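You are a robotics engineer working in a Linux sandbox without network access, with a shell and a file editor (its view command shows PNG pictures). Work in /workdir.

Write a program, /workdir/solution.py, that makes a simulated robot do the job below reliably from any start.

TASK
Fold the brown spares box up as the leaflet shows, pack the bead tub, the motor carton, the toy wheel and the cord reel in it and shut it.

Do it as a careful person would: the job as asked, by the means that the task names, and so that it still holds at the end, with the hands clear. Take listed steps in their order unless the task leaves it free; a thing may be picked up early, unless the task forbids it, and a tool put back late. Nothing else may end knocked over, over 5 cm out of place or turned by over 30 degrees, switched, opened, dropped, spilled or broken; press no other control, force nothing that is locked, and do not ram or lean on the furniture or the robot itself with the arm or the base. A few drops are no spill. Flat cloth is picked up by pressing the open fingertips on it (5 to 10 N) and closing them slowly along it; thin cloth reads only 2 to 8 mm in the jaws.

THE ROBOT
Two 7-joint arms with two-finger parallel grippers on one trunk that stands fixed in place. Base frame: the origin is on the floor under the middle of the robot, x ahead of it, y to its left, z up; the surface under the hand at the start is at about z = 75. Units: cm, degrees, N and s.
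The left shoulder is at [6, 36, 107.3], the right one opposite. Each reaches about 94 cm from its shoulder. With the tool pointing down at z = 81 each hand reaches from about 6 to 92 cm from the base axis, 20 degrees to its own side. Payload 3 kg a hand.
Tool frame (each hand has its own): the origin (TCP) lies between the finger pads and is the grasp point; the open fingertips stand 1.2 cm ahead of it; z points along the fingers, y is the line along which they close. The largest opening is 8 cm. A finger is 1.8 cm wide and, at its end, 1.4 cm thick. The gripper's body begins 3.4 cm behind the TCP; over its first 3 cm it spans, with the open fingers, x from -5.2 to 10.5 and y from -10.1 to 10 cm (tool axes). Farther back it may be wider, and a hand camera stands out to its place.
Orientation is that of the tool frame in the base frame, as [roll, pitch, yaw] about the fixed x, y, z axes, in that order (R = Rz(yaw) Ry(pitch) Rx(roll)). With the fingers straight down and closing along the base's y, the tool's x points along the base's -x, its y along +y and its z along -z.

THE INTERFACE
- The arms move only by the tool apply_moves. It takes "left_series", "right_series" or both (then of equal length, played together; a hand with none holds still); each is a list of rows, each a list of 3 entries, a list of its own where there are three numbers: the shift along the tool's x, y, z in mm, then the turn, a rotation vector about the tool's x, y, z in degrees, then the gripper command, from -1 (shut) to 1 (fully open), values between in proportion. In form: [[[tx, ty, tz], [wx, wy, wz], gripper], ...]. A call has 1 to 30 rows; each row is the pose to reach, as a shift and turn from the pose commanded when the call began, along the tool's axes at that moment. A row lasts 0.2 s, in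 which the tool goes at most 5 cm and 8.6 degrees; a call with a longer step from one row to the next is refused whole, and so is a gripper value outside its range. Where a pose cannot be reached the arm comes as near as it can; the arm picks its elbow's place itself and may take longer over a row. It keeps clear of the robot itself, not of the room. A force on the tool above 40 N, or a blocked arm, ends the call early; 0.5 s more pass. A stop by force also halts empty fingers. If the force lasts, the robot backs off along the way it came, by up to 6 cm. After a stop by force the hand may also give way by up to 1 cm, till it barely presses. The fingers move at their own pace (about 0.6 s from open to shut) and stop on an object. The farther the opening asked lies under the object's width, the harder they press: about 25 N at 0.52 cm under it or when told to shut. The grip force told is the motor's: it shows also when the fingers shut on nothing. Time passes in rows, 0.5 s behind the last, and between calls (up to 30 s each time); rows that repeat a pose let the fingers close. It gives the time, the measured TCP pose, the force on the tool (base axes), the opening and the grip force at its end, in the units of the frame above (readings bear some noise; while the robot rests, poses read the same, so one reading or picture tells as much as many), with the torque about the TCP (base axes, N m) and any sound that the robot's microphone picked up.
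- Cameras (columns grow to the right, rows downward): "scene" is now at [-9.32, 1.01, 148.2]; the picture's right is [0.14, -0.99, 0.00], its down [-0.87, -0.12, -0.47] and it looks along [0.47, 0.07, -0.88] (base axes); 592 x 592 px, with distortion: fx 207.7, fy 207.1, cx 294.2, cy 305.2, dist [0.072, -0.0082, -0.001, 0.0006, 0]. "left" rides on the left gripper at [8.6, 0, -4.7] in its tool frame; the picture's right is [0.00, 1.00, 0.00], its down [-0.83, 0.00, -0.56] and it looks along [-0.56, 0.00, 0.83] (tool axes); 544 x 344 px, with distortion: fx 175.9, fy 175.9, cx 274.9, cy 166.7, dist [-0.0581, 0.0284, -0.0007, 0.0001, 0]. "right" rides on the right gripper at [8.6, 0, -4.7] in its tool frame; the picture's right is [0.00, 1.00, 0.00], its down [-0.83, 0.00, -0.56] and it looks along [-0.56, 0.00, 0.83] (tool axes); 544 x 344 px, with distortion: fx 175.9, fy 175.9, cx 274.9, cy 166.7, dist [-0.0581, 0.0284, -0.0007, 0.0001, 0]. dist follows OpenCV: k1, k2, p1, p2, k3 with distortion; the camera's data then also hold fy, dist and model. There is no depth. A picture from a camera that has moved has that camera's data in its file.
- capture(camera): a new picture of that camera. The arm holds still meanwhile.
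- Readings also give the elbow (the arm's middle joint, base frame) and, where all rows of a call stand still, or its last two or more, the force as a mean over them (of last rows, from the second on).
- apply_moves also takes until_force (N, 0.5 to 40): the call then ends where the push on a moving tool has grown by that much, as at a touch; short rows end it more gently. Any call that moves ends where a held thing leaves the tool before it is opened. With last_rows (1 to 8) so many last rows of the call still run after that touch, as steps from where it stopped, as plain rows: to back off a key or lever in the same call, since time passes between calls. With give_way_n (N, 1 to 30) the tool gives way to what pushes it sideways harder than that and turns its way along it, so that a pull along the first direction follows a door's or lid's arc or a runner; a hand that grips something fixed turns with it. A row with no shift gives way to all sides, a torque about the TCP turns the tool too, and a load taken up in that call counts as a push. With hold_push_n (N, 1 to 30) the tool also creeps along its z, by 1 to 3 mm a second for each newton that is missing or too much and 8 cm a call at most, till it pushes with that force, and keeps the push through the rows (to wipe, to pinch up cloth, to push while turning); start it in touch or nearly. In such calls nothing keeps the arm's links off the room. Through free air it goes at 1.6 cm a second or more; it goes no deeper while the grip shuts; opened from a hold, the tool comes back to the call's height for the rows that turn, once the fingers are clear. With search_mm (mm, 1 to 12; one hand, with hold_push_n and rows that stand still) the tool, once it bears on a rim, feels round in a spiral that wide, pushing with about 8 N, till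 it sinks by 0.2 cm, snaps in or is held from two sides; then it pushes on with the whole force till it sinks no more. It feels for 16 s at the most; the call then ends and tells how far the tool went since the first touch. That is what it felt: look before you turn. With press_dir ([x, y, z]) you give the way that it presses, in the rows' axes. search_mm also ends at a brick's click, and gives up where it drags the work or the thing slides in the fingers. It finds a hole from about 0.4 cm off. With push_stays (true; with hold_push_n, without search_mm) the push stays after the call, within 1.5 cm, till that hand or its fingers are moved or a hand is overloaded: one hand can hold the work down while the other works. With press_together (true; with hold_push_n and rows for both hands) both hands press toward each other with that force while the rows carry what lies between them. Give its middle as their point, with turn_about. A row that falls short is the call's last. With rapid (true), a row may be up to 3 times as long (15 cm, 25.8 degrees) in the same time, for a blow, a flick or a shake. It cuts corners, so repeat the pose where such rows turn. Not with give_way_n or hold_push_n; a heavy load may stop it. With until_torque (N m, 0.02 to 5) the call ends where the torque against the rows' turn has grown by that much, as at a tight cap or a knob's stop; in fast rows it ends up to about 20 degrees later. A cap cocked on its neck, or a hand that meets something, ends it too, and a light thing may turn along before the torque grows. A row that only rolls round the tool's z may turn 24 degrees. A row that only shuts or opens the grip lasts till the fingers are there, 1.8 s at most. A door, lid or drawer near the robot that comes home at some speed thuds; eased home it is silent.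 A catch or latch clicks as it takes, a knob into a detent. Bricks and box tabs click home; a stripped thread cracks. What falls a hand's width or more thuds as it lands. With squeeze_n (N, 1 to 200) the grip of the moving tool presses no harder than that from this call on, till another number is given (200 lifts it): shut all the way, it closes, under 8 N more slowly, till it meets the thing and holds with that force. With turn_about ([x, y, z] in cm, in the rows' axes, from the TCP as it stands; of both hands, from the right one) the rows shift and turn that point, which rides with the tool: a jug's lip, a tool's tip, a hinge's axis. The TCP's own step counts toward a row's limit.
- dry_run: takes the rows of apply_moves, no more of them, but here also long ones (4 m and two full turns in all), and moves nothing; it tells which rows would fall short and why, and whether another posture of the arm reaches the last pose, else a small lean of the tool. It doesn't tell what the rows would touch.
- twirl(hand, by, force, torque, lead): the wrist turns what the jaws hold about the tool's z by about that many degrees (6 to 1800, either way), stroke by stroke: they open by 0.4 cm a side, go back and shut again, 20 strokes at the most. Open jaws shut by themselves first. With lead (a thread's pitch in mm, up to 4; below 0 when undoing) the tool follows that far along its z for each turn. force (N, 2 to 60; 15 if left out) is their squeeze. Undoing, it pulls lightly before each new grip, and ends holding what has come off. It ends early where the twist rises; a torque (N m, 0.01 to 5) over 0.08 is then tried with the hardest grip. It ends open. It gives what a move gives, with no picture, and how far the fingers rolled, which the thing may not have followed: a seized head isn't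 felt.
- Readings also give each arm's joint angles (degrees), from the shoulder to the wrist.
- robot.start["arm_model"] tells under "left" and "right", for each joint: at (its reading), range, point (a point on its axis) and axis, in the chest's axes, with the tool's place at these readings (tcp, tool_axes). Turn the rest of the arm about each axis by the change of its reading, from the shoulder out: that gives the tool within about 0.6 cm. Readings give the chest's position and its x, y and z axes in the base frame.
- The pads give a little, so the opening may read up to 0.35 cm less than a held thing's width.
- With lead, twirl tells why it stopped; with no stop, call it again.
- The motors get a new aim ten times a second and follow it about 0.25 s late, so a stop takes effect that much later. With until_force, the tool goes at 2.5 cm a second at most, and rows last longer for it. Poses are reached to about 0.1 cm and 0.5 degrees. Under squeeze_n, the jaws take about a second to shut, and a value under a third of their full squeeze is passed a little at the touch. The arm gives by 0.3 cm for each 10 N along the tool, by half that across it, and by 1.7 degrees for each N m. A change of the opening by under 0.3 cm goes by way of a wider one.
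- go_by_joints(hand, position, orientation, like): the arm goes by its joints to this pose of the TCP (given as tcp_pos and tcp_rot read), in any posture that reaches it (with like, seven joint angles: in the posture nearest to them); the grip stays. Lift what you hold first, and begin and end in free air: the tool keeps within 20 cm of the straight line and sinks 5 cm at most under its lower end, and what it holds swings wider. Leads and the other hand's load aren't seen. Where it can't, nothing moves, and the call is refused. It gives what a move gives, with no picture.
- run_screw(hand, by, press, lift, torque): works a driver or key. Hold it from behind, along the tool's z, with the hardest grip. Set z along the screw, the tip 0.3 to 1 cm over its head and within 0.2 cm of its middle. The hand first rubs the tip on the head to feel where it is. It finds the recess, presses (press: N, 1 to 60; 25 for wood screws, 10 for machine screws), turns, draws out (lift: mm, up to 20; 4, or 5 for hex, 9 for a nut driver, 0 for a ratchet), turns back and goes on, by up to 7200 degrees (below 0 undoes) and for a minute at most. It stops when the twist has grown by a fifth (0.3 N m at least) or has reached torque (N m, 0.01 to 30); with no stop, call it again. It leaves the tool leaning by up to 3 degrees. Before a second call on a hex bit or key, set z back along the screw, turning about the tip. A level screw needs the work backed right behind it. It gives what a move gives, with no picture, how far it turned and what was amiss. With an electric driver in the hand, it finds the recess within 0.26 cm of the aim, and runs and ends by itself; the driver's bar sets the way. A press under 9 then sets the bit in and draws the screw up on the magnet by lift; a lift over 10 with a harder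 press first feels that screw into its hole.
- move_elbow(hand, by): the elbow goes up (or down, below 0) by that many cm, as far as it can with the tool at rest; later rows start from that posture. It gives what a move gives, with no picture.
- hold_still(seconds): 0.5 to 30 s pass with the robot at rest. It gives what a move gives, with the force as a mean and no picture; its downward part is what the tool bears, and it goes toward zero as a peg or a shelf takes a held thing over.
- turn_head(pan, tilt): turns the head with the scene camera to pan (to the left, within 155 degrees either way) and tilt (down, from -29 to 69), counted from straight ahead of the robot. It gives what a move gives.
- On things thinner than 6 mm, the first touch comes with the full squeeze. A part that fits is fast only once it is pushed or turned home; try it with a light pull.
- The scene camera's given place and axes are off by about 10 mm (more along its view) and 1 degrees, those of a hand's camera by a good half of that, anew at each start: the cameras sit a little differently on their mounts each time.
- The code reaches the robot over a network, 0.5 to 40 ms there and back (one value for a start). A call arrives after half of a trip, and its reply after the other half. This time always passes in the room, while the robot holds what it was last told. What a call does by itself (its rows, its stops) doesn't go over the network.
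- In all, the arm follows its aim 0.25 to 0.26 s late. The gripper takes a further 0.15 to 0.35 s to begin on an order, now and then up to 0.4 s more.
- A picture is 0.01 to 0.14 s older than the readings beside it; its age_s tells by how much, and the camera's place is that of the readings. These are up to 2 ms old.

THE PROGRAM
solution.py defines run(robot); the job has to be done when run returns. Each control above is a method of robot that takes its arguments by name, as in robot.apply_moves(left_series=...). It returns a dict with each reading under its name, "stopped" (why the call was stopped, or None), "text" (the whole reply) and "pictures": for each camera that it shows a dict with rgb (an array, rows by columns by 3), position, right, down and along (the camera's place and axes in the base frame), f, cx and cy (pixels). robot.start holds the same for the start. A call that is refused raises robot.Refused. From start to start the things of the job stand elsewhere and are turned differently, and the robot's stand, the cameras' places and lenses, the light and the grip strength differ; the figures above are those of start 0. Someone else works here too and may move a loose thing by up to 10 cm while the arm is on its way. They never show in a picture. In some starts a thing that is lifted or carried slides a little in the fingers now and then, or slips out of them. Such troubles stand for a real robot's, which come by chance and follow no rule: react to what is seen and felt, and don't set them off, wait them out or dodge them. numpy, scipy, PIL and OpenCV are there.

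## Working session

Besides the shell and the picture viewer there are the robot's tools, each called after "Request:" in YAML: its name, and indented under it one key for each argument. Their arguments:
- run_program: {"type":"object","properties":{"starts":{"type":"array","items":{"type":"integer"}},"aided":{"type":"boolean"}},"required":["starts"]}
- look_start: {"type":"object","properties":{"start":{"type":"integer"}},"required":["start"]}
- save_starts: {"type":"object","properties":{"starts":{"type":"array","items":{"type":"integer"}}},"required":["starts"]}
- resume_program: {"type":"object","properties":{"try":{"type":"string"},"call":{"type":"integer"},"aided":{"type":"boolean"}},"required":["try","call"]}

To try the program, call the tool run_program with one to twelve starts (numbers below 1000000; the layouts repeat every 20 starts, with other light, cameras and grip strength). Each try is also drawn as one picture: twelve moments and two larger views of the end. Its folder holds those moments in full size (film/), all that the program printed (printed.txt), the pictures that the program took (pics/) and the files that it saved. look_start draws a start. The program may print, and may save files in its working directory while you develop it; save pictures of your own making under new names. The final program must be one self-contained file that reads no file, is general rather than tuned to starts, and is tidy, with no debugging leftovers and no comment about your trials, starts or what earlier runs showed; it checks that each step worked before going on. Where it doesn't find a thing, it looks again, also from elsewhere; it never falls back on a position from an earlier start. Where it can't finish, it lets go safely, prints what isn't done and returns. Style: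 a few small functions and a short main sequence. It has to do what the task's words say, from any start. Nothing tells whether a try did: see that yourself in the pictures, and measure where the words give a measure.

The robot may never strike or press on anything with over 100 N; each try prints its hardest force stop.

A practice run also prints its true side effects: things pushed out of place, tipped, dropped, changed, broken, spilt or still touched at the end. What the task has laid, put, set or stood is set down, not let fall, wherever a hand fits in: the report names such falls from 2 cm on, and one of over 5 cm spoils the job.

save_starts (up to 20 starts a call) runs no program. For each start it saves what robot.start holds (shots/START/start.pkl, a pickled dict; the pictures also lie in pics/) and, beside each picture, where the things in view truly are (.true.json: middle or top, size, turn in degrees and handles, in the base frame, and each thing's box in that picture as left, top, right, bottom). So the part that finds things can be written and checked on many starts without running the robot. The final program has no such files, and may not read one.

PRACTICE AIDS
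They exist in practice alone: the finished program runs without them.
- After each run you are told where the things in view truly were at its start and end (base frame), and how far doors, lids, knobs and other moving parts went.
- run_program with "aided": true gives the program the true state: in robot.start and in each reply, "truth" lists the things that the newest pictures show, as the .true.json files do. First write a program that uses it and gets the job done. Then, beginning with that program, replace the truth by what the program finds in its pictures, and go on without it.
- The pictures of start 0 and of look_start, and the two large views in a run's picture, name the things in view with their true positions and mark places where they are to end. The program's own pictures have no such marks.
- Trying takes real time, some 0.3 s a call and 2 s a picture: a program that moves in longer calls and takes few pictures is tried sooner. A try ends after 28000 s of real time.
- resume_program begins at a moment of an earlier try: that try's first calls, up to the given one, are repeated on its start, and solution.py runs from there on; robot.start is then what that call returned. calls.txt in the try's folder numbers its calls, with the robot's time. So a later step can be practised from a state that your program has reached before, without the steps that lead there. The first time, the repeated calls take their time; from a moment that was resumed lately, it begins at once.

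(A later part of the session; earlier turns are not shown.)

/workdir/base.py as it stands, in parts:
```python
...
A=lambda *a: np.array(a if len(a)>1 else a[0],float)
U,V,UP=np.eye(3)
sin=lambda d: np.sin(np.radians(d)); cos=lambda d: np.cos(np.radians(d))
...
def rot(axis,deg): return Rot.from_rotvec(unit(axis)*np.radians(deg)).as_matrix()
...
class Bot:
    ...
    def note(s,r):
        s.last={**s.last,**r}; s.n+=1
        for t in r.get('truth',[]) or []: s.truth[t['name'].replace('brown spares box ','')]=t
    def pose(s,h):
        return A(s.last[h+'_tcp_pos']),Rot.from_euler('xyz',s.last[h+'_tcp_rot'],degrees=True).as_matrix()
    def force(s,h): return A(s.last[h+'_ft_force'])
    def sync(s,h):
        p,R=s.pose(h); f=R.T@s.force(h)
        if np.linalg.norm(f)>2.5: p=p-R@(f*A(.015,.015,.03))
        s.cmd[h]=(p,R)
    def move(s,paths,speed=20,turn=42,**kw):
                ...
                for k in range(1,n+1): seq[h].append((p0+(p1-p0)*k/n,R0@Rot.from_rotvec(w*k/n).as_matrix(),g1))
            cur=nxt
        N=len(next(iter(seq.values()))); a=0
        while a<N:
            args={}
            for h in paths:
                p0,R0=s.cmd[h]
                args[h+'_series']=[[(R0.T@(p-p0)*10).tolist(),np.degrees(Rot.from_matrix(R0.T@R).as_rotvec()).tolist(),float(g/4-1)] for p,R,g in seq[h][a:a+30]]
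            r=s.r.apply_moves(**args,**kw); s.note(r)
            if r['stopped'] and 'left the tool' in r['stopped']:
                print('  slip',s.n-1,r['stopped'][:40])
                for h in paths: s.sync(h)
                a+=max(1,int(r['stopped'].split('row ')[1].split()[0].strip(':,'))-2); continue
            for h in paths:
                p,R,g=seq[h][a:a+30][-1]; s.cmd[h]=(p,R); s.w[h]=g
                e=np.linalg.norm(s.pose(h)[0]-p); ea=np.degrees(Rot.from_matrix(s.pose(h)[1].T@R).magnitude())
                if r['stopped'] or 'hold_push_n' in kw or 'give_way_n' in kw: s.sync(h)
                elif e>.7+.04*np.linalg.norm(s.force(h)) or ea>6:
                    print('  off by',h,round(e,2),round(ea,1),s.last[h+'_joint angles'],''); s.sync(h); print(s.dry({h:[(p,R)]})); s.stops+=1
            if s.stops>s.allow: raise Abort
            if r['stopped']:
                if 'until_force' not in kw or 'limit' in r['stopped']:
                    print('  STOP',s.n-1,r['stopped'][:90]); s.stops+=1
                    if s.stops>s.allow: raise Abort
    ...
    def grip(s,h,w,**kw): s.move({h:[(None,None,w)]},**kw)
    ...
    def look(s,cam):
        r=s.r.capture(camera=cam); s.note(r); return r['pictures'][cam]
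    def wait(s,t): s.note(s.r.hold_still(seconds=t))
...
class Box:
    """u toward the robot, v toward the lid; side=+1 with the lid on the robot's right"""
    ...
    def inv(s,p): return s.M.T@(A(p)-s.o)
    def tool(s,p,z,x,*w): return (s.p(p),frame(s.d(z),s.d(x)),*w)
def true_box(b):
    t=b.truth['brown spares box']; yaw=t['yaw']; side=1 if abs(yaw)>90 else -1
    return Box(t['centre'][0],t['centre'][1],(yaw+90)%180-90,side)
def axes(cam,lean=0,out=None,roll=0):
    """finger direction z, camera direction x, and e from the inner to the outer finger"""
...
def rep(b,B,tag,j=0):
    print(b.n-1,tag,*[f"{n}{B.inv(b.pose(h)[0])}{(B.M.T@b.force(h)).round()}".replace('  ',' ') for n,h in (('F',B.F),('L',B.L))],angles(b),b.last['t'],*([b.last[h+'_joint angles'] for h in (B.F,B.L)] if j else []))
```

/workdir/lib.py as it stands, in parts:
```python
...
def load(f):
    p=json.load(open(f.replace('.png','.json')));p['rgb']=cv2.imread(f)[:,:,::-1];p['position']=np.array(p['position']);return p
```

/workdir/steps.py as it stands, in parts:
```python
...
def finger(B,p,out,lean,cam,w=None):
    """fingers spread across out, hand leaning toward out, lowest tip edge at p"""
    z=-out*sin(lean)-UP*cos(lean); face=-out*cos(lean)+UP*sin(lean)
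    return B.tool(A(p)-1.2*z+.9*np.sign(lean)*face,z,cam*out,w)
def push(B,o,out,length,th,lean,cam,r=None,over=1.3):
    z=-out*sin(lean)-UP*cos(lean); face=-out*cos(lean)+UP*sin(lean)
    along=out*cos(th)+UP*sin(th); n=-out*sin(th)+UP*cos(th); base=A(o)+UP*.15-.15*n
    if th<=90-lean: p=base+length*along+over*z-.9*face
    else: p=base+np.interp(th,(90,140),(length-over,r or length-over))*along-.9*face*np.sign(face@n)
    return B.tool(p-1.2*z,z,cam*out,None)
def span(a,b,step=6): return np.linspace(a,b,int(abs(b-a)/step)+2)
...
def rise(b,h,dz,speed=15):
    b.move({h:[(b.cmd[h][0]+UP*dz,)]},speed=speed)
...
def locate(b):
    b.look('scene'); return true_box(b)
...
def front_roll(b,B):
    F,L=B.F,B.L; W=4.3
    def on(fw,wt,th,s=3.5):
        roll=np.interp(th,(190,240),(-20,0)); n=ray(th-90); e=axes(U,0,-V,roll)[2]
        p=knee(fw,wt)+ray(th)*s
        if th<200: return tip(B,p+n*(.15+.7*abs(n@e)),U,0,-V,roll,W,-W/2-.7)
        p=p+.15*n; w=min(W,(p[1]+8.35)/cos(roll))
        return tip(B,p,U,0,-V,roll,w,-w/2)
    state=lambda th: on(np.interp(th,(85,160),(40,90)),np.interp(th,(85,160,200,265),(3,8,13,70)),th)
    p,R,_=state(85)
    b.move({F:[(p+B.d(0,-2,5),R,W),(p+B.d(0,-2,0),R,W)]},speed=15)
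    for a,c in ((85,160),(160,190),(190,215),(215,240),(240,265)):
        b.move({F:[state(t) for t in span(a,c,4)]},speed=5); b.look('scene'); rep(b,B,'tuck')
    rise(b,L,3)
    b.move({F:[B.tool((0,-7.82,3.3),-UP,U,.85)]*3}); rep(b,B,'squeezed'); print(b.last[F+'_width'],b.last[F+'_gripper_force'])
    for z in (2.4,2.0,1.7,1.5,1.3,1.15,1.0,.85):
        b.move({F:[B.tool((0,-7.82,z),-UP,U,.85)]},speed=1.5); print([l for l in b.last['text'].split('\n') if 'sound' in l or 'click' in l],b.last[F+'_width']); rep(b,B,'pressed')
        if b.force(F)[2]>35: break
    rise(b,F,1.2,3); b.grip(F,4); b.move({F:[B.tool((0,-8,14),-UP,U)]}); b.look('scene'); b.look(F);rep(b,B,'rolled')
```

Request:
resume_program:
  try: "041_start19"
  call: 117
  aided: true

```text
start 19: the program ran to its end; ended at 294 s after 24 calls; force stops 1, the hardest at 44 N; side effects: spares lid is still touched; picture: runs/043_start19/film.png
truly, at the start (base frame, cm): brown spares box middle [43.0, 5.1, 75.1], turned 178.0 degrees; bead tub middle [36.4, 36.9, 76.3], turned -175.0 degrees; brown spares box inside top [43.0, 4.9, 75.3], turned 178.0 degrees; motor carton middle [49.3, 29.8, 76.3], turned 25.0 degrees; toy wheel middle [61.5, -30.0, 76.0], turned -68.0 degrees; cord reel middle [35.8, -35.2, 76.3], turned -31.0 degrees; brown spares box left lid wing middle [52.6, -16.7, 75.1], turned to 0.0 degrees (shut 90.0, open 0.0); brown spares box lid flap middle [42.1, -25.9, 75.1], turned to 0.0 degrees (shut 90.0, open 0.0); leaflet middle [73.6, 10.3, 88.3], turned -100.0 degrees; brown spares box left front ear middle [54.5, 15.5, 75.1], turned to -0.0 degrees (shut 90.0, open 0.0); brown spares box lid middle [42.4, -16.1, 75.1], turned to 0.0 degrees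 (shut 90.0, open 0.0); brown spares box inner wall middle [43.4, 21.8, 75.1], turned to -0.0 degrees (shut 90.0, open 0.0); brown spares box left back ear middle [54.0, -6.0, 75.1], turned to 0.0 degrees (shut 90.0, open 0.0); brown spares box wall top middle [43.3, 18.9, 75.1], turned to -0.0 degrees (shut 90.0, open 0.0); brown spares box front wall middle [43.3, 15.9, 75.1], turned to -0.0 degrees (shut 90.0, open 0.0); brown spares box back wall middle [42.7, -5.8, 75.1], turned to -0.0 degrees (shut 90.0, open 0.0)
truly, at the end (base frame, cm): brown spares box middle [42.6, 6.2, 75.2], turned -177.0 degrees; bead tub middle [36.4, 36.9, 76.3], turned -175.0 degrees; brown spares box inside top [42.6, 6.0, 75.3], turned -177.0 degrees; motor carton middle [49.3, 29.8, 76.3], turned 25.0 degrees; cord reel middle [35.8, -35.2, 76.3], turned -31.0 degrees; brown spares box lid middle [43.6, -14.9, 75.1], turned to 0.0 degrees (shut 90.0, open 0.0); brown spares box lid flap middle [44.1, -24.8, 75.2], turned to 0.6 degrees (shut 90.0, open 0.0); brown spares box inner wall middle [42.1, 15.0, 80.7], turned to 73.4 degrees (shut 90.0, open 0.0); brown spares box right lid wing middle [33.4, -15.8, 75.2], turned to 0.2 degrees (shut 90.0, open 0.0); brown spares box wall top middle [42.0, 17.6, 79.7], turned to 38.6 degrees (shut 90.0, open 0.0); brown spares box left lid wing middle [53.9, -14.8, 75.2], turned to 1.1 degrees (shut 90.0, open 0.0); brown spares box back wall middle [43.1, -4.7, 75.2], turned to -0.0 degrees (shut 90.0, open 0.0); brown spares box front wall middle [42.1, 15.9, 77.3], turned to 52.0 degrees (shut 90.0, open 0.0); brown spares box left front ear middle [48.1, 14.4, 78.0], turned to 87.5 degrees (shut 90.0, open 0.0); brown spares box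 right front ear middle [36.3, 13.8, 77.9], turned to 88.1 degrees (shut 90.0, open 0.0); brown spares box right back ear middle [37.1, -2.2, 77.9], turned to 85.7 degrees (shut 90.0, open 0.0)
truly, parts that move: brown spares box left lid wing turns from 90 (shut) to 0 (open) degrees: 0 at the start, 0 to 1.2 on the way, 1.1 at the end; brown spares box lid flap turns from 90 (shut) to 0 (open) degrees: 0 at the start, 0 to 0.6 on the way, 0.6 at the end; brown spares box left front ear turns from 90 (shut) to 0 (open) degrees: -0 at the start, -0 to 87.5 on the way, 87.5 at the end; brown spares box lid turns from 90 (shut) to 0 (open) degrees: 0 at the start, 0 to 1 on the way, 0 at the end; brown spares box inner wall turns from 90 (shut) to 0 (open) degrees: -0 at the start, -0 to 125.1 on the way, 73.4 at the end; brown spares box left back ear turns from 90 (shut) to 0 (open) degrees: 0 at the start, 0 to 0 on the way, 0 at the end; brown spares box wall top turns from 90 (shut) to 0 (open) degrees: -0 at the start, -0 to 71.7 on the way, 38.6 at the end; brown spares box front wall turns from 90 (shut) to 0 (open) degrees: -0 at the start, -0 to 90.7 on the way, 52 at the end
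3.0 1.4 0 0 -> 3.1 1.54 13.0 [-0. -3.  5.] [90.5, 43.7, 125.1, 87.5, 87.9] 259.3 []
2.0 1.4 0 0 -> 2.56 1.53 5.9 [ 3. -5. 18.] [90.4, 48.8, 121.9, 87.7, 88.0] 261.1 []
1.5 1.4 0 0 -> 2.53 1.54 7.2 [ 4. -7. 28.] [90.4, 51.5, 119.2, 87.7, 88.0] 261.1 []
2.2 1.4 0 0 -> 2.51 1.48 7.1 [-1. -5. 11.] [90.1, 53.3, 118.6, 87.7, 87.7] 262.0 []
  slip 6 stopped in row 2 (left hand): the held t
2.2 0.9 0 0 -> 2.5 1.03 7.3 [ 0. -2.  8.] [90.5, 56.8, 120.6, 87.8, 87.8] 267.9 []
1.7 0.9 0 0 -> 2.47 1.04 7.8 [ 6. -6. 24.] [90.4, 58.3, 119.3, 87.9, 87.9] 268.0 []
1.3 0.9 0 0 -> 2.42 1.08 8.6 [ 4. -8. 31.] [90.3, 62.7, 115.1, 88.0, 88.0] 268.1 []
  slip 10 stopped in row 3 (left hand): the held t
1.25 0.9 0.4 0 -> 2.37 1.74 11.7 [-2.  2. 32.] [90.7, 71.7, 99.2, 88.5, 88.5] 261.6 []
1.25 0.9 -0.4 0 -> 2.36 1.28 32.1 [ 9.  1. 33.] [89.5, 70.8, 103.8, 88.2, 88.3] 264.1 []
1.25 0.9 0.4 0 -> 2.35 1.25 18.0 [-5.  1. 29.] [89.6, 70.1, 105.2, 88.2, 88.3] 264.9 []
1.25 0.6 0 0 -> 2.37 1.1 32.1 [ 5. -4. 33.] [89.8, 69.9, 107.5, 88.2, 88.3] 267.2 []
  off by left 1.21 0.6 [54.3, 21.6, -16.3, 147.5, 27.0, 12.5, 15.8] 
every row is in reach
1.25 1.0 0 0 -> 2.45 0.91 7.3 [ 0. -1.  4.] [90.1, 66.9, 113.0, 88.3, 88.3] 270.0 []
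  STOP 17 stopped in row 4 (left hand): the force on the tool passed its limit at 44 N (the readings
1.1 1.0 0 0 -> 2.37 0.95 6.8 [-0.  1.  3.] [90.0, 70.3, 109.8, 88.4, 88.4] 270.1 []
1.1 1.0 0.4 0 -> 2.37 1.07 1.0 [-7.  0. 30.] [90.4, 68.8, 109.6, 88.3, 88.3] 268.8 []
1.1 1.0 -0.4 0 -> 2.37 1.07 1.0 [11. -0. 35.] [90.5, 68.8, 109.6, 88.3, 88.3] 268.9 []
1.1 1.0 0.4 0 -> 2.36 1.07 1.5 [-8. -0. 27.] [90.1, 69.2, 109.3, 88.3, 88.3] 268.6 []
24 end F[-0. -8.1 14.1][-0. 0. -1.] L[ 0.2 21.6 1.7][-0. -1. 0.] FW=52 IW=73 LS=85 LW=1 RBE=86 RFE=88 WT=39 box[42.6,6.2,75.2],-177,0 294.4
```

```bash
cd /workdir; python - <<'E'
import json,glob
f=sorted(glob.glob('shots/19/pics/*scene*.true.json'))[0]
for t in json.load(open(f))['things']:
    if 'box' in t['name']: print({k:v for k,v in t.items() if k not in('box','in_picture')})
E
ls runs/003*/pics | head -40; ls runs/002*/pics
```

```text
{'name': 'brown spares box', 'centre': [43.0, 5.1, 75.1], 'size': [17.3, 16.3, 0.3], 'yaw': 178.0, 'tilt': 0, 'foot_top_z': [75.0, 75.3]}
{'name': 'brown spares box inside', 'top': [43.0, 4.9, 75.3], 'size': [14.6, 12.6], 'yaw': 178.0}
{'name': 'brown spares box left lid wing', 'centre': [52.6, -16.7, 75.1], 'handles': [[54.2, -18.0, 75.1]], 'moves': 'turns', 'axis': [-0.03, -1.0, 0.0], 'pivot': [50.6, -16.3, 75.1], 'now': 0.0, 'shut_open': [90.0, 0.0]}
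{'name': 'brown spares box lid flap', 'centre': [42.1, -25.9, 75.1], 'handles': [[42.1, -27.4, 75.1]], 'moves': 'turns', 'axis': [-1.0, 0.03, 0.0], 'pivot': [42.2, -23.7, 75.1], 'now': 0.0, 'shut_open': [90.0, 0.0]}
{'name': 'brown spares box left front ear', 'centre': [54.5, 15.5, 75.1], 'handles': [[53.6, 17.8, 75.1]], 'moves': 'turns', 'axis': [1.0, -0.03, 0.0], 'pivot': [54.5, 12.6, 75.1], 'now': -0.0, 'shut_open': [90.0, 0.0]}
{'name': 'brown spares box lid', 'centre': [42.4, -16.1, 75.1], 'moves': 'turns', 'axis': [-1.0, 0.03, 0.0], 'pivot': [42.6, -8.4, 75.1], 'now': 0.0, 'shut_open': [90.0, 0.0]}
{'name': 'brown spares box inner wall', 'centre': [43.4, 21.8, 75.1], 'handles': [[43.5, 23.6, 75.1]], 'moves': 'turns', 'axis': [1.0, -0.03, 0.0], 'pivot': [43.3, 19.2, 75.1], 'now': -0.0, 'shut_open': [90.0, 0.0]}
{'name': 'brown spares box left back ear', 'centre': [54.0, -6.0, 75.1], 'handles': [[52.8, -8.2, 75.1]], 'moves': 'turns', 'axis': [-1.0, 0.03, 0.0], 'pivot': [54.1, -3.1, 75.1], 'now': 0.0, 'shut_open': [90.0, 0.0]}
{'name': 'brown spares box wall top', 'centre': [43.3, 18.9, 75.1], 'moves': 'turns', 'axis': [1.0, -0.03, 0.0], 'pivot': [43.3, 18.5, 75.1], 'now': -0.0, 'shut_open': [90.0, 0.0]}
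{'name': 'brown spares box front wall', 'centre': [43.3, 15.9, 75.1], 'moves': 'turns', 'axis': [1.0, -0.03, 0.0], 'pivot': [43.2, 13.2, 75.1], 'now': -0.0, 'shut_open': [90.0, 0.0]}
{'name': 'brown spares box back wall', 'centre': [42.7, -5.8, 75.1], 'moves': 'turns', 'axis': [-1.0, 0.03, 0.0], 'pivot': [42.7, -3.1, 75.1], 'now': -0.0, 'shut_open': [90.0, 0.0]}
000_left.json
000_left.png
000_right.json
000_right.png
000_scene.json
000_scene.png
002_right.json
002_right.png
004_right.json
004_right.png
006_right.json
006_right.png
009_right.json
009_right.png
012_right.json
012_right.png
015_right.json
015_right.png
000_left.json
000_left.png
000_right.json
000_right.png
000_scene.json
000_scene.png
```

```bash
cd /workdir; python - <<'E'
s=open('base.py').read()
s=s.replace("""                for h in paths: s.sync(h)
                a+=max""","""                a+=max""")
s=s.replace("""r=s.r.apply_moves(**args,**kw); s.note(r)
""","""r=s.r.apply_moves(**args,**kw); s.note(r)
            if 'commanded pose is now' in r['text']:
                for h in s.cmd: s.cmd[h]=s.pose(h)
""")
s=s.replace("""                p,R,g=seq[h][a:a+30][-1]; s.cmd[h]=(p,R); s.w[h]=g
""","""                p,R,g=seq[h][a:a+30][-1]; s.w[h]=g
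                if 'commanded pose is now' in r['text']: continue
                s.cmd[h]=(p,R)
""")
open('base.py','w').write(s)
E
cat > m.py <<'E'
def main(robot):
    b=Bot(robot); b.allow=5; B=locate(b); F,L=B.F,B.L; b.w[F]=1.0
    def go(z,w,u=0,v=0,n=1,speed=.7):
        b.move({F:[B.tool((u,-7.82+v,z),-UP,U,w)]*n},speed=speed)
        ex=[k[:60] for k in b.last['text'].split('\n') if not k.startswith(('left','right','chest','head','t:','stop'))]
        a=[b.truth[k]['now'] for k in('front wall','wall top','inner wall')]
        tab=-8.15-5.3*cos(a[0])-.67*cos(a[0]+a[1])-5.33*cos(sum(a))
        print(z,w,u,v,'->',B.inv(b.pose(F)[0])[1:].round(2).tolist(),b.last[F+'_width'],b.last[F+'_gripper_force'],(B.M.T@b.force(F)).round(),a,round(tab,2),ex)
    W=1.15
    go(3.0,1.6,speed=2); go(3.0,W,n=3); go(2.0,W); go(1.5,W)
    for u,v in ((.4,0),(-.4,0),(.4,-.15),(-.4,-.3),(.4,-.45),(-.4,-.6),(.4,-.45),(-.4,-.3),(.4,0),(0,0)): go(1.3,W,u,v,speed=1.5)
    rise(b,F,1.2,3); b.grip(F,4); b.move({F:[B.tool((0,-8,14),-UP,U)]}); b.look('scene'); rep(b,B,'end')
E
cat base.py steps.py m.py > solution.py
```

```text
(no output)
```

Request:
resume_program:
  try: "041_start19"
  call: 117
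  aided: true

```text
start 19: the program ran to its end; ended at 289 s after 23 calls; force stops 0; side effects: spares lid is still touched; picture: runs/044_start19/film.png
truly, at the start (base frame, cm): brown spares box middle [43.0, 5.1, 75.1], turned 178.0 degrees; bead tub middle [36.4, 36.9, 76.3], turned -175.0 degrees; brown spares box inside top [43.0, 4.9, 75.3], turned 178.0 degrees; motor carton middle [49.3, 29.8, 76.3], turned 25.0 degrees; toy wheel middle [61.5, -30.0, 76.0], turned -68.0 degrees; cord reel middle [35.8, -35.2, 76.3], turned -31.0 degrees; brown spares box left lid wing middle [52.6, -16.7, 75.1], turned to 0.0 degrees (shut 90.0, open 0.0); brown spares box lid flap middle [42.1, -25.9, 75.1], turned to 0.0 degrees (shut 90.0, open 0.0); leaflet middle [73.6, 10.3, 88.3], turned -100.0 degrees; brown spares box left front ear middle [54.5, 15.5, 75.1], turned to -0.0 degrees (shut 90.0, open 0.0); brown spares box lid middle [42.4, -16.1, 75.1], turned to 0.0 degrees (shut 90.0, open 0.0); brown spares box inner wall middle [43.4, 21.8, 75.1], turned to -0.0 degrees (shut 90.0, open 0.0); brown spares box left back ear middle [54.0, -6.0, 75.1], turned to 0.0 degrees (shut 90.0, open 0.0); brown spares box wall top middle [43.3, 18.9, 75.1], turned to -0.0 degrees (shut 90.0, open 0.0); brown spares box front wall middle [43.3, 15.9, 75.1], turned to -0.0 degrees (shut 90.0, open 0.0); brown spares box back wall middle [42.7, -5.8, 75.1], turned to -0.0 degrees (shut 90.0, open 0.0)
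truly, at the end (base frame, cm): brown spares box middle [42.7, 6.3, 75.2], turned -177.0 degrees; bead tub middle [36.4, 36.9, 76.3], turned -175.0 degrees; brown spares box inside top [42.7, 6.2, 75.3], turned -177.0 degrees; motor carton middle [49.3, 29.8, 76.3], turned 25.0 degrees; cord reel middle [35.8, -35.2, 76.3], turned -31.0 degrees; brown spares box lid middle [43.9, -14.7, 75.1], turned to 0.0 degrees (shut 90.0, open 0.0); brown spares box lid flap middle [44.4, -24.6, 75.2], turned to 0.3 degrees (shut 90.0, open 0.0); brown spares box inner wall middle [42.2, 15.2, 80.7], turned to 73.2 degrees (shut 90.0, open 0.0); brown spares box right lid wing middle [33.7, -15.6, 75.2], turned to 0.3 degrees (shut 90.0, open 0.0); brown spares box wall top middle [42.1, 17.7, 79.7], turned to 39.4 degrees (shut 90.0, open 0.0); brown spares box left lid wing middle [54.1, -14.5, 75.2], turned to 1.1 degrees (shut 90.0, open 0.0); brown spares box front wall middle [42.2, 16.1, 77.3], turned to 52.0 degrees (shut 90.0, open 0.0); brown spares box back wall middle [43.3, -4.5, 75.2], turned to -0.0 degrees (shut 90.0, open 0.0); brown spares box right front ear middle [36.4, 13.9, 77.9], turned to 88.4 degrees (shut 90.0, open 0.0); brown spares box left front ear middle [48.2, 14.6, 78.0], turned to 87.3 degrees (shut 90.0, open 0.0); brown spares box right side middle [33.9, 5.9, 77.8], turned to 87.3 degrees (shut 90.0, open 0.0)
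truly, parts that move: brown spares box left lid wing turns from 90 (shut) to 0 (open) degrees: 0 at the start, 0 to 1.2 on the way, 1.1 at the end; brown spares box lid flap turns from 90 (shut) to 0 (open) degrees: 0 at the start, 0 to 0.3 on the way, 0.3 at the end; brown spares box left front ear turns from 90 (shut) to 0 (open) degrees: -0 at the start, -0 to 87.3 on the way, 87.3 at the end; brown spares box lid turns from 90 (shut) to 0 (open) degrees: 0 at the start, 0 to 1.3 on the way, 0 at the end; brown spares box inner wall turns from 90 (shut) to 0 (open) degrees: -0 at the start, -0 to 124.2 on the way, 73.2 at the end; brown spares box left back ear turns from 90 (shut) to 0 (open) degrees: 0 at the start, 0 to 0 on the way, 0 at the end; brown spares box wall top turns from 90 (shut) to 0 (open) degrees: -0 at the start, -0 to 71.4 on the way, 39.4 at the end; brown spares box front wall turns from 90 (shut) to 0 (open) degrees: -0 at the start, -0 to 90.6 on the way, 52 at the end
3.0 1.6 0 0 -> [-7.98, 3.06] 1.68 4.2 [-0. -0.  3.] [90.5, 43.0, 124.2] -6.51 []
  slip 3 stopped in row 3 (left hand): the held t
3.0 1.15 0 0 -> [-7.84, 3.06] 1.29 9.6 [-0. -1.  0.] [90.5, 49.0, 123.6] -6.95 []
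  slip 5 stopped in row 2 (left hand): the held t
  slip 6 stopped in row 7 (left hand): the held t
2.0 1.15 0 0 -> [-7.81, 2.48] 0.91 23.1 [ 2. -5. 19.] [90.4, 60.8, 118.7] -7.52 []
1.5 1.15 0 0 -> [-7.67, 2.36] 1.39 14.8 [ 3. -2. 25.] [89.4, 71.4, 102.3] -6.93 []
1.3 1.15 0.4 0 -> [-7.67, 2.36] 1.38 14.5 [-6. -2. 27.] [89.4, 71.3, 102.5] -6.94 []
1.3 1.15 -0.4 0 -> [-7.67, 2.35] 1.39 14.1 [14. -3. 33.] [89.4, 71.2, 102.7] -6.95 []
1.3 1.15 0.4 -0.15 -> [-7.71, 2.35] 1.36 13.7 [-8.  3. 26.] [89.4, 71.1, 102.9] -6.96 []
1.3 1.15 -0.4 -0.3 -> [-7.83, 2.37] 1.35 13.6 [ 7.  4. 31.] [89.4, 71.0, 103.1] -6.97 []
1.3 1.15 0.4 -0.45 -> [-7.95, 2.36] 1.34 13.1 [-8.  4. 26.] [89.5, 70.9, 103.4] -6.99 []
1.3 1.15 -0.4 -0.6 -> [-7.99, 2.35] 1.33 13.1 [10.  6. 29.] [89.5, 70.8, 103.6] -7.0 []
1.3 1.15 0.4 -0.45 -> [-8.02, 2.39] 1.33 12.6 [-10.   0.  25.] [89.5, 70.7, 103.9] -7.02 []
1.3 1.15 -0.4 -0.3 -> [-8.01, 2.39] 1.33 12.5 [11. -4. 34.] [89.5, 70.6, 104.0] -7.02 []
1.3 1.15 0.4 0 -> [-7.87, 2.37] 1.33 12.4 [-6. -7. 27.] [89.5, 70.5, 104.2] -7.03 []
1.3 1.15 0 0 -> [-7.87, 2.37] 1.31 12.5 [ 5. -7. 31.] [89.6, 70.4, 104.3] -7.03 []
  slip 19 stopped in row 2 (left hand): the held t
23 end F[ 0.1 -8.1 14. ][-1. 0. 0.] L[ 0.2 21.7 1.7][-0. 0. 0.] FW=52 IW=73 LW=1 RBE=86 RFE=88 RS=87 WT=39 box[42.7,6.3,75.2],-177,0 289.1
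```

```bash
cd /workdir; cat > m.py <<'E'
def main(robot):
    b=Bot(robot); b.allow=5; B=locate(b); F,L=B.F,B.L; b.w[F]=1.0
    def go(z,w,u=0,v=0,n=1,speed=.7,roll=0,**kw):
        zz=-UP*cos(roll)-V*sin(roll)
        b.move({F:[B.tool((u,-7.82+v,z),zz,U,w)]*n},speed=speed,**kw)
        ex=[k[:60] for k in b.last['text'].split('\n') if not k.startswith(('left','right','chest','head','t:','stop'))]
        a=[b.truth[k]['now'] for k in('front wall','wall top','inner wall')]
        tab=-8.15-5.3*cos(a[0])-.67*cos(a[0]+a[1])-5.33*cos(sum(a))
        print(z,w,u,v,roll,'->',B.inv(b.pose(F)[0])[1:].round(2).tolist(),b.last[F+'_width'],b.last[F+'_gripper_force'],(B.M.T@b.force(F)).round(),a,round(tab,2),ex)
    go(3.0,0,speed=2,n=6,squeeze_n=9); go(2.0,0); go(1.6,0); go(1.35,0); go(1.3,0,roll=2); go(1.25,0,roll=4);  go(1.2,0,roll=6); go(1.1,0,roll=3); go(1.1,0,roll=0)
    go(1.1,0,n=5,squeeze_n=5); go(1.1,0,n=5,squeeze_n=14)
    rise(b,F,1.2,3); b.grip(F,4); b.move({F:[B.tool((0,-8,14),-UP,U)]}); b.look('scene'); rep(b,B,'end')
E
cat base.py steps.py m.py > solution.py
```

```text
(no output)
```

Request:
resume_program:
  try: "041_start19"
  call: 117
  aided: true

```text
start 19: the program ran to its end; ended at 281 s after 16 calls; force stops 0; side effects: spares lid is still touched; picture: runs/045_start19/film.png
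truly, at the start (base frame, cm): brown spares box middle [43.0, 5.1, 75.1], turned 178.0 degrees; bead tub middle [36.4, 36.9, 76.3], turned -175.0 degrees; brown spares box inside top [43.0, 4.9, 75.3], turned 178.0 degrees; motor carton middle [49.3, 29.8, 76.3], turned 25.0 degrees; toy wheel middle [61.5, -30.0, 76.0], turned -68.0 degrees; cord reel middle [35.8, -35.2, 76.3], turned -31.0 degrees; brown spares box left lid wing middle [52.6, -16.7, 75.1], turned to 0.0 degrees (shut 90.0, open 0.0); brown spares box lid flap middle [42.1, -25.9, 75.1], turned to 0.0 degrees (shut 90.0, open 0.0); leaflet middle [73.6, 10.3, 88.3], turned -100.0 degrees; brown spares box left front ear middle [54.5, 15.5, 75.1], turned to -0.0 degrees (shut 90.0, open 0.0); brown spares box lid middle [42.4, -16.1, 75.1], turned to 0.0 degrees (shut 90.0, open 0.0); brown spares box inner wall middle [43.4, 21.8, 75.1], turned to -0.0 degrees (shut 90.0, open 0.0); brown spares box left back ear middle [54.0, -6.0, 75.1], turned to 0.0 degrees (shut 90.0, open 0.0); brown spares box wall top middle [43.3, 18.9, 75.1], turned to -0.0 degrees (shut 90.0, open 0.0); brown spares box front wall middle [43.3, 15.9, 75.1], turned to -0.0 degrees (shut 90.0, open 0.0); brown spares box back wall middle [42.7, -5.8, 75.1], turned to -0.0 degrees (shut 90.0, open 0.0)
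truly, at the end (base frame, cm): brown spares box middle [42.7, 5.2, 75.2], turned -177.0 degrees; bead tub middle [36.4, 36.9, 76.3], turned -175.0 degrees; brown spares box inside top [42.7, 5.0, 75.3], turned -177.0 degrees; motor carton middle [49.3, 29.8, 76.3], turned 25.0 degrees; cord reel middle [35.8, -35.2, 76.3], turned -31.0 degrees; brown spares box lid middle [43.8, -15.9, 75.1], turned to 0.1 degrees (shut 90.0, open 0.0); brown spares box wall top middle [42.3, 13.0, 80.5], turned to 80.9 degrees (shut 90.0, open 0.0); brown spares box lid flap middle [44.3, -25.7, 75.2], turned to 0.8 degrees (shut 90.0, open 0.0); brown spares box right lid wing middle [33.6, -16.8, 75.2], turned to 0.2 degrees (shut 90.0, open 0.0); brown spares box left lid wing middle [54.1, -15.7, 75.2], turned to 1.1 degrees (shut 90.0, open 0.0); brown spares box back wall middle [43.3, -5.6, 75.2], turned to -0.1 degrees (shut 90.0, open 0.0); brown spares box inner wall middle [42.3, 12.6, 77.9], turned to 98.3 degrees (shut 90.0, open 0.0); brown spares box front wall middle [42.3, 13.3, 77.8], turned to 89.5 degrees (shut 90.0, open 0.0); brown spares box right front ear middle [36.5, 12.7, 77.9], turned to 89.6 degrees (shut 90.0, open 0.0); brown spares box right back ear middle [37.4, -3.2, 77.9], turned to 85.8 degrees (shut 90.0, open 0.0); brown spares box left back ear middle [48.9, -2.4, 77.9], turned to 87.9 degrees (shut 90.0, open 0.0)
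truly, parts that move: brown spares box left lid wing turns from 90 (shut) to 0 (open) degrees: 0 at the start, 0 to 1.2 on the way, 1.1 at the end; brown spares box lid flap turns from 90 (shut) to 0 (open) degrees: 0 at the start, 0 to 0.8 on the way, 0.8 at the end; brown spares box left front ear turns from 90 (shut) to 0 (open) degrees: -0 at the start, -0 to -0 on the way, -0 at the end; brown spares box lid turns from 90 (shut) to 0 (open) degrees: 0 at the start, 0 to 1.7 on the way, 0.1 at the end; brown spares box inner wall turns from 90 (shut) to 0 (open) degrees: -0 at the start, -0 to 123.7 on the way, 98.3 at the end; brown spares box left back ear turns from 90 (shut) to 0 (open) degrees: 0 at the start, 0 to 87.9 on the way, 87.9 at the end; brown spares box wall top turns from 90 (shut) to 0 (open) degrees: -0 at the start, -0 to 82.2 on the way, 80.9 at the end; brown spares box front wall turns from 90 (shut) to 0 (open) degrees: -0 at the start, -0 to 90.5 on the way, 89.5 at the end
3.0 0 0 0 0 -> [-7.82, 3.22] 1.02 6.7 [-2.  0.  7.] [90.5, 55.4, 121.3] -7.29 []
2.0 0 0 0 0 -> [-7.89, 2.47] 0.91 9.3 [ 2. -1. 15.] [90.5, 59.9, 119.5] -7.51 []
1.6 0 0 0 0 -> [-7.89, 2.45] 0.91 9.2 [ 5. -1. 26.] [90.5, 60.7, 118.8] -7.52 []
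1.35 0 0 0 0 -> [-7.89, 2.43] 0.92 9.0 [ 6. -6. 32.] [90.4, 62.6, 117.1] -7.53 []
1.3 0 0 0 2 -> [-7.88, 2.35] 0.94 10.4 [ 5. -4. 31.] [90.5, 71.7, 108.4] -7.52 []
1.25 0 0 0 4 -> [-7.88, 2.31] 0.96 10.9 [ 5. -6. 29.] [90.5, 75.7, 104.6] -7.53 []
1.2 0 0 0 6 -> [-7.86, 2.28] 1.05 10.4 [ 5. -7. 32.] [90.5, 79.7, 100.7] -7.53 ['heard: click, click']
1.1 0 0 0 3 -> [-7.89, 2.28] 1.06 10.1 [ 6. -3. 34.] [89.6, 79.8, 100.5] -7.52 []
1.1 0 0 0 0 -> [-7.89, 2.27] 1.03 8.7 [ 5. -5. 34.] [89.6, 80.1, 99.4] -7.44 []
1.1 0 0 0 0 -> [-7.88, 2.26] 1.04 7.3 [ 5. -2. 34.] [89.6, 80.9, 98.7] -7.45 []
1.1 0 0 0 0 -> [-7.91, 2.25] 0.97 11.7 [ 5. -5. 35.] [89.6, 82.2, 98.2] -7.52 []
16 end F[ 0.1 -8.1 14. ][-0. -0. -0.] L[ 0.2 21.7 1.7][1. 1. 0.] FW=90 IW=98 LBE=88 LW=1 RBE=86 RFE=90 WT=81 box[42.7,5.2,75.2],-177,0 280.8
```

```bash
cd /workdir; python - <<'E'
s=open('base.py').read()
s=s.replace("""def true_box(b):
    t=b.truth['brown spares box']; yaw=t['yaw']; side=1 if abs(yaw)>90 else -1
    return Box(t['centre'][0],t['centre'][1],(yaw+90)%180-90,side)""","""def true_box(b):
    t=b.truth['brown spares box']; yaw=t['yaw']
    if not hasattr(b,'side'): b.side=1 if abs(yaw)>90 else -1
    return Box(t['centre'][0],t['centre'][1],(yaw-(b.side>0)*180+180)%360-180,b.side)""")
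s=s.replace("""        s.last={**s.last,**r}; s.n+=1
""","""        s.last={**s.last,**r}; s.n+=1
        if 'heard:' in r.get('text',''): print('  ',s.n-1,[l for l in r['text'].split('\\n') if l.startswith('heard')][0])
""")
open('base.py','w').write(s)
s=open('steps.py').read()
s=s[:s.index("    rise(b,L,3)\n    b.move({F:[B.tool((0,-7.82,3.3)")]+'''    rise(b,L,3)
    seat=lambda z,roll=0: B.tool((0,-7.82,z),-UP*cos(roll)-V*sin(roll),U,0)
    b.move({F:[seat(3)]*6},speed=2,squeeze_n=9); b.move({F:[seat(1.35),seat(1.3,2),seat(1.25,4),seat(1.2,6),seat(1.15,8)]},speed=.7,turn=8); rep(b,B,'seated')
    b.move({F:[seat(2.6,0)]},speed=3); b.grip(F,3,squeeze_n=200); rise(b,F,5)
def back_up(b,B):
    F,L=B.F,B.L
    def tray(pitch):
        Q=rot(U,pitch); return B.tool(A(0,-8.3,0)+Q@A(0,.48,3.4),Q@-UP,U)
    low=lambda v,z=0: finger(B,(0,v,.3+z),V,38,-1,0)
    lifter=lambda th: push(B,(0,8.17,0),V,24.9,th,38,-1,over=2)
    b.move({F:[(*tray(0)[:2],3)]*3,L:[finger(B,(0,28,10),U,0,1,0),low(36,8),low(35.5)]},speed=20); b.grip(F,0)
    b.move({F:[tray(13)]}); b.look('scene'); rep(b,B,'pitched',1)
    b.move({L:[low(31.5)]},speed=8)
    b.move({F:[tray(0)],L:[lifter(8)]},speed=6); rep(b,B,'level')
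    b.move({L:[lifter(t) for t in span(8,102)]},speed=14); b.wait(5); b.look('scene'); rep(b,B,'up',1)
    b.move({L:[lifter(t) for t in span(102,30)]},speed=14)
    b.move({L:[(b.cmd[L][0]+B.d(0,5,0),),finger(B,(6,38,22),U,0,1,0)]}); b.look('scene'); rep(b,B,'back creased')
def turn(b,B,x,y):
    F=B.F; path=[]
    for k in np.linspace(0,1,7):
        C=Box(B.o[0]+(x-B.o[0])*k,B.o[1]+(y-B.o[1])*k,B.yaw+(90*B.side-B.yaw)*k,B.side); path.append(C.tool((0,-7.82,3.9),-UP,U))
    b.move({F:path+[C.tool((0,-7.82,3.4),-UP,U)]},speed=12,turn=35); b.grip(F,3); rise(b,F,10); b.look('scene'); rep(b,C,'turned',1)
def lid_axes(al): return V*cos(al)+UP*sin(al),-V*sin(al)+UP*cos(al)
def wings(b,B,al=42,s=11.5):
    t,n=lid_axes(al); hand={1:B.L,-1:B.F}
    def at(su,th,r,c=0,w=None):
        d=lambda a: su*U*cos(a)+n*sin(a)
        return B.tool(A(su*8.2,8.17,.15)+(5.3+s)*t+r*d(th)+c*d(th+90),-d(th),-t,w)
    both=lambda f: {hand[su]:f(su) for su in hand}
    b.move(both(lambda su:[B.tool((su*24,4,24),-UP,-V,6),at(su,45,10,-3,6)]),speed=25); rep(b,B,'before',1)
    b.move(both(lambda su:[at(su,45,1.7,-3,6)]),speed=8); b.look('scene'); rep(b,B,'straddle',1)
    b.move(both(lambda su:[at(su,45,1.7+.1*(6-w),-w/2,w) for w in span(5.6,0,.35)]+[at(su,45,2.3,0,0)]*4)); b.look('scene'); rep(b,B,'pinched')
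    for su in (1,-1):
        h=hand[su]
        b.move({h:[at(su,a,2.3) for a in span(45,108)]}); rep(b,B,'swung',1); b.move({h:[at(su,a,2.3) for a in span(108,45 if su>0 else 62)]})
    for su in (-1,1):
        h=hand[su]
        b.move({h:[at(su,62,2.3)]}); b.grip(h,2.4); b.move({h:[at(su,62,7.5),at(su,35,8,0),at(su,10,7,.8,2)]}); b.look('scene'); rep(b,B,'open')
        b.move({h:[at(su,10,-2.2,.8)]},speed=4); rep(b,B,'inserted',1)
        b.move({h:[at(su,10,-2.2,.55,1.5)]*4}); b.look('scene'); rep(b,B,'closed')
    b.wait(6)
    b.move(both(lambda su:[at(su,10,-2.2,1,3)]*3+[at(su,10,8,1)]),speed=8); b.look('scene'); rep(b,B,'wings')
'''
open('steps.py','w').write(s)
E
cat > m.py <<'E'
def main(robot):
    b=Bot(robot); b.allow=1; B=locate(b); F,L=B.F,B.L
    b.grip(F,3,squeeze_n=200); rise(b,L,4)
    back_up(b,B); B=true_box(b)
    turn(b,B,42,0); B=true_box(b)
    wings(b,B)
E
cat base.py steps.py m.py > solution.py; tail -2 runs/045_start19/calls.txt
```

```text
132 280.8 s apply_moves
133 280.9 s capture
```

Request:
resume_program:
  try: "045_start19"
  call: 133
  aided: true

```text
start 19: the program ran to its end; ended at 331 s after 28 calls; force stops 0; side effects: spares right dust is still touched; spares left dust is still touched; picture: runs/046_start19/film.png
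truly, at the start (base frame, cm): brown spares box middle [43.0, 5.1, 75.1], turned 178.0 degrees; bead tub middle [36.4, 36.9, 76.3], turned -175.0 degrees; brown spares box inside top [43.0, 4.9, 75.3], turned 178.0 degrees; motor carton middle [49.3, 29.8, 76.3], turned 25.0 degrees; toy wheel middle [61.5, -30.0, 76.0], turned -68.0 degrees; cord reel middle [35.8, -35.2, 76.3], turned -31.0 degrees; brown spares box left lid wing middle [52.6, -16.7, 75.1], turned to 0.0 degrees (shut 90.0, open 0.0); brown spares box lid flap middle [42.1, -25.9, 75.1], turned to 0.0 degrees (shut 90.0, open 0.0); leaflet middle [73.6, 10.3, 88.3], turned -100.0 degrees; brown spares box left front ear middle [54.5, 15.5, 75.1], turned to -0.0 degrees (shut 90.0, open 0.0); brown spares box lid middle [42.4, -16.1, 75.1], turned to 0.0 degrees (shut 90.0, open 0.0); brown spares box inner wall middle [43.4, 21.8, 75.1], turned to -0.0 degrees (shut 90.0, open 0.0); brown spares box left back ear middle [54.0, -6.0, 75.1], turned to 0.0 degrees (shut 90.0, open 0.0); brown spares box wall top middle [43.3, 18.9, 75.1], turned to -0.0 degrees (shut 90.0, open 0.0); brown spares box front wall middle [43.3, 15.9, 75.1], turned to -0.0 degrees (shut 90.0, open 0.0); brown spares box back wall middle [42.7, -5.8, 75.1], turned to -0.0 degrees (shut 90.0, open 0.0)
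truly, at the end (base frame, cm): brown spares box middle [41.2, -0.7, 75.9], turned -84.0 degrees; bead tub middle [36.4, 36.9, 76.3], turned -175.0 degrees; brown spares box inside top [41.4, -0.7, 76.0], turned -84.0 degrees; motor carton middle [49.3, 29.8, 76.3], turned 25.0 degrees; toy wheel middle [61.5, -30.0, 76.0], turned -68.0 degrees; cord reel middle [35.8, -35.2, 76.3], turned -31.0 degrees; brown spares box left lid wing middle [58.3, 10.2, 85.5], turned to 35.3 degrees (shut 90.0, open 0.0); brown spares box right lid wing middle [59.7, -8.4, 84.5], turned to 73.1 degrees (shut 90.0, open 0.0); brown spares box lid middle [59.8, 0.6, 83.6], turned to 6.0 degrees (shut 90.0, open 0.0); brown spares box lid flap middle [67.4, 0.8, 89.8], turned to 1.3 degrees (shut 90.0, open 0.0); leaflet middle [73.6, 10.3, 88.3], turned -100.0 degrees; brown spares box right back ear middle [49.7, -5.8, 78.1], turned to 88.1 degrees (shut 90.0, open 0.0); brown spares box left back ear middle [48.5, 5.6, 79.1], turned to 88.4 degrees (shut 90.0, open 0.0); brown spares box back wall middle [51.6, 0.3, 77.3], turned to 33.0 degrees (shut 90.0, open 0.0); brown spares box right side middle [42.2, -9.5, 77.8], turned to 88.8 degrees (shut 90.0, open 0.0); brown spares box left side middle [40.4, 7.7, 79.3], turned to 88.8 degrees (shut 90.0, open 0.0)
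truly, parts that move: brown spares box left lid wing turns from 90 (shut) to 0 (open) degrees: 0 at the start, 0 to 35.9 on the way, 35.3 at the end; brown spares box lid flap turns from 90 (shut) to 0 (open) degrees: 0 at the start, 0 to 2.7 on the way, 1.3 at the end; brown spares box left front ear turns from 90 (shut) to 0 (open) degrees: -0 at the start, -0 to -0 on the way, -0 at the end; brown spares box lid turns from 90 (shut) to 0 (open) degrees: 0 at the start, -1.2 to 14.6 on the way, 6 at the end; brown spares box inner wall turns from 90 (shut) to 0 (open) degrees: -0 at the start, -0 to 123.7 on the way, 100.8 at the end; brown spares box left back ear turns from 90 (shut) to 0 (open) degrees: 0 at the start, 0 to 88.7 on the way, 88.4 at the end; brown spares box wall top turns from 90 (shut) to 0 (open) degrees: -0 at the start, -0 to 82.2 on the way, 78.2 at the end; brown spares box front wall turns from 90 (shut) to 0 (open) degrees: -0 at the start, -0 to 90.5 on the way, 89.6 at the end
7 pitched F[ 0. -8.6 3.4][0. 0. 1.] L[ 0. 35.6 1.7][ 0. -0. 0.] FW=90 IW=100 LBE=88 LID=-1 LS=89 RBE=86 RFE=90 RS=89 WT=80 box[42.7,5.4,76.9],-177,12 290.9 [31.5, 18.6, 5.3, 148.2, 58.8, 9.5, -18.5] [49.8, 33.2, -49.1, 144.5, 85.4, 62.5, 15.3]
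9 level F[-0. -7.9 3.4][ 0. -1. -0.] L[ 0. 33.1 2.3][-0. 0. -0.] FW=90 IW=100 LID=5 LS=89 LW=1 RFE=90 RS=89 WT=80 box[42.8,5.2,75.2],-177,0 293.1
12 up F[-0.1 -7.8 3.4][-0. -0. -0.] L[ 0.  5. 22.9][-1. 0. 0.] FL=3 FW=90 IW=100 LID=15 LS=89 LW=1 RFE=90 RS=89 WT=80 box[42.8,5.1,75.2],-177,1 302.5 [56.0, 19.7, -18.5, 148.0, 25.8, 14.6, 16.5] [76.5, -3.1, -35.5, 141.6, 62.1, 31.2, 75.6]
15 back creased F[-0. -7.8 3.4][ 0. 0. -0.] L[ 6. 38. 23.1][ 1. 0. -0.] BW=38 FL=1 FW=90 IW=101 LBE=89 LS=89 RBE=88 RFE=90 RS=89 WT=80 box[42.8,5.1,75.2],-177,0 309.2
19 turned F[ 0. -7.9 13.3][1. 1. 1.] L[33.1 -3.3 23.2][-0. -1. -1.] BW=38 FW=90 IW=101 LBE=88 LID=2 LS=89 RBE=88 RFE=90 RS=89 WT=78 box[42.0,0.0,75.1],-90,0 317.1 [132.5, 22.9, -76.5, 143.7, 38.9, 37.0, 114.8] [40.0, -39.6, -38.0, 163.2, -29.4, 53.6, 24.4]
20 before F[-17.5 17.3 14.9][-0. 0. 0.] L[17.4 17.5 15. ][1. 1. 1.] BW=38 FL=1 LBE=88 LID=2 LS=89 LW=1 RBE=88 RS=89 box[42.0,0.0,75.1],-90,0 321.6 [138.4, -26.8, -122.8, 131.9, 111.6, 21.6, -119.2] [118.6, -61.3, -108.0, 144.3, 5.5, -17.6, -42.2]
22 straddle F[-11.6 21.2 10.7][-0. 1. 0.] L[11.6 21.3 10.7][-0. -0. 1.] BW=38 FL=1 LBE=88 LID=2 LS=89 LW=1 RBE=88 RFE=90 RS=89 box[42.0,0.0,75.1],-90,0 323.3 [149.4, -43.5, -126.5, 116.9, 120.0, 12.3, -133.5] [134.0, -68.1, -114.6, 132.2, 5.9, -21.1, -43.2]
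24 pinched F[-10.1 19.5 12.6][-4. 0. 1.] L[10. 19.6 12.6][4. 1. 2.] BW=33 FL=1 LBE=88 LID=7 LS=89 LW=36 RBE=88 RFE=90 RS=89 RW=51 box[41.2,-0.2,75.8],-85,4 328.3
  off by right 1.64 41.8 [163.3, -39.4, -131.5, 134.2, 24.7, -32.2, -23.9] 
right hand would fall short: row 1 (row 1: joint 1, 6 at its end (1 is at the shoulder); short by 1.7 cm and 41.0 degrees; another posture of the arm reaches the last pose)
26 swung F[-9.9 19.6 12.5][2. 1. 1.] L[ 9.1 19.3 13.1][-1. -1. 0.] BW=32 FL=1 LBE=88 LID=7 LS=89 LW=35 RBE=88 RFE=90 RS=89 RW=72 box[41.2,-0.5,76.0],-84,5 330.1 [150.1, -39.6, -125.5, 119.3, 125.5, 13.3, -135.1] [163.3, -39.4, -131.5, 134.2, 24.7, -32.2, -23.9]
  off by right 0.93 22.2 [163.2, -39.8, -130.1, 133.3, 29.3, -32.4, -27.9] 
every row is in reach
aborted
```

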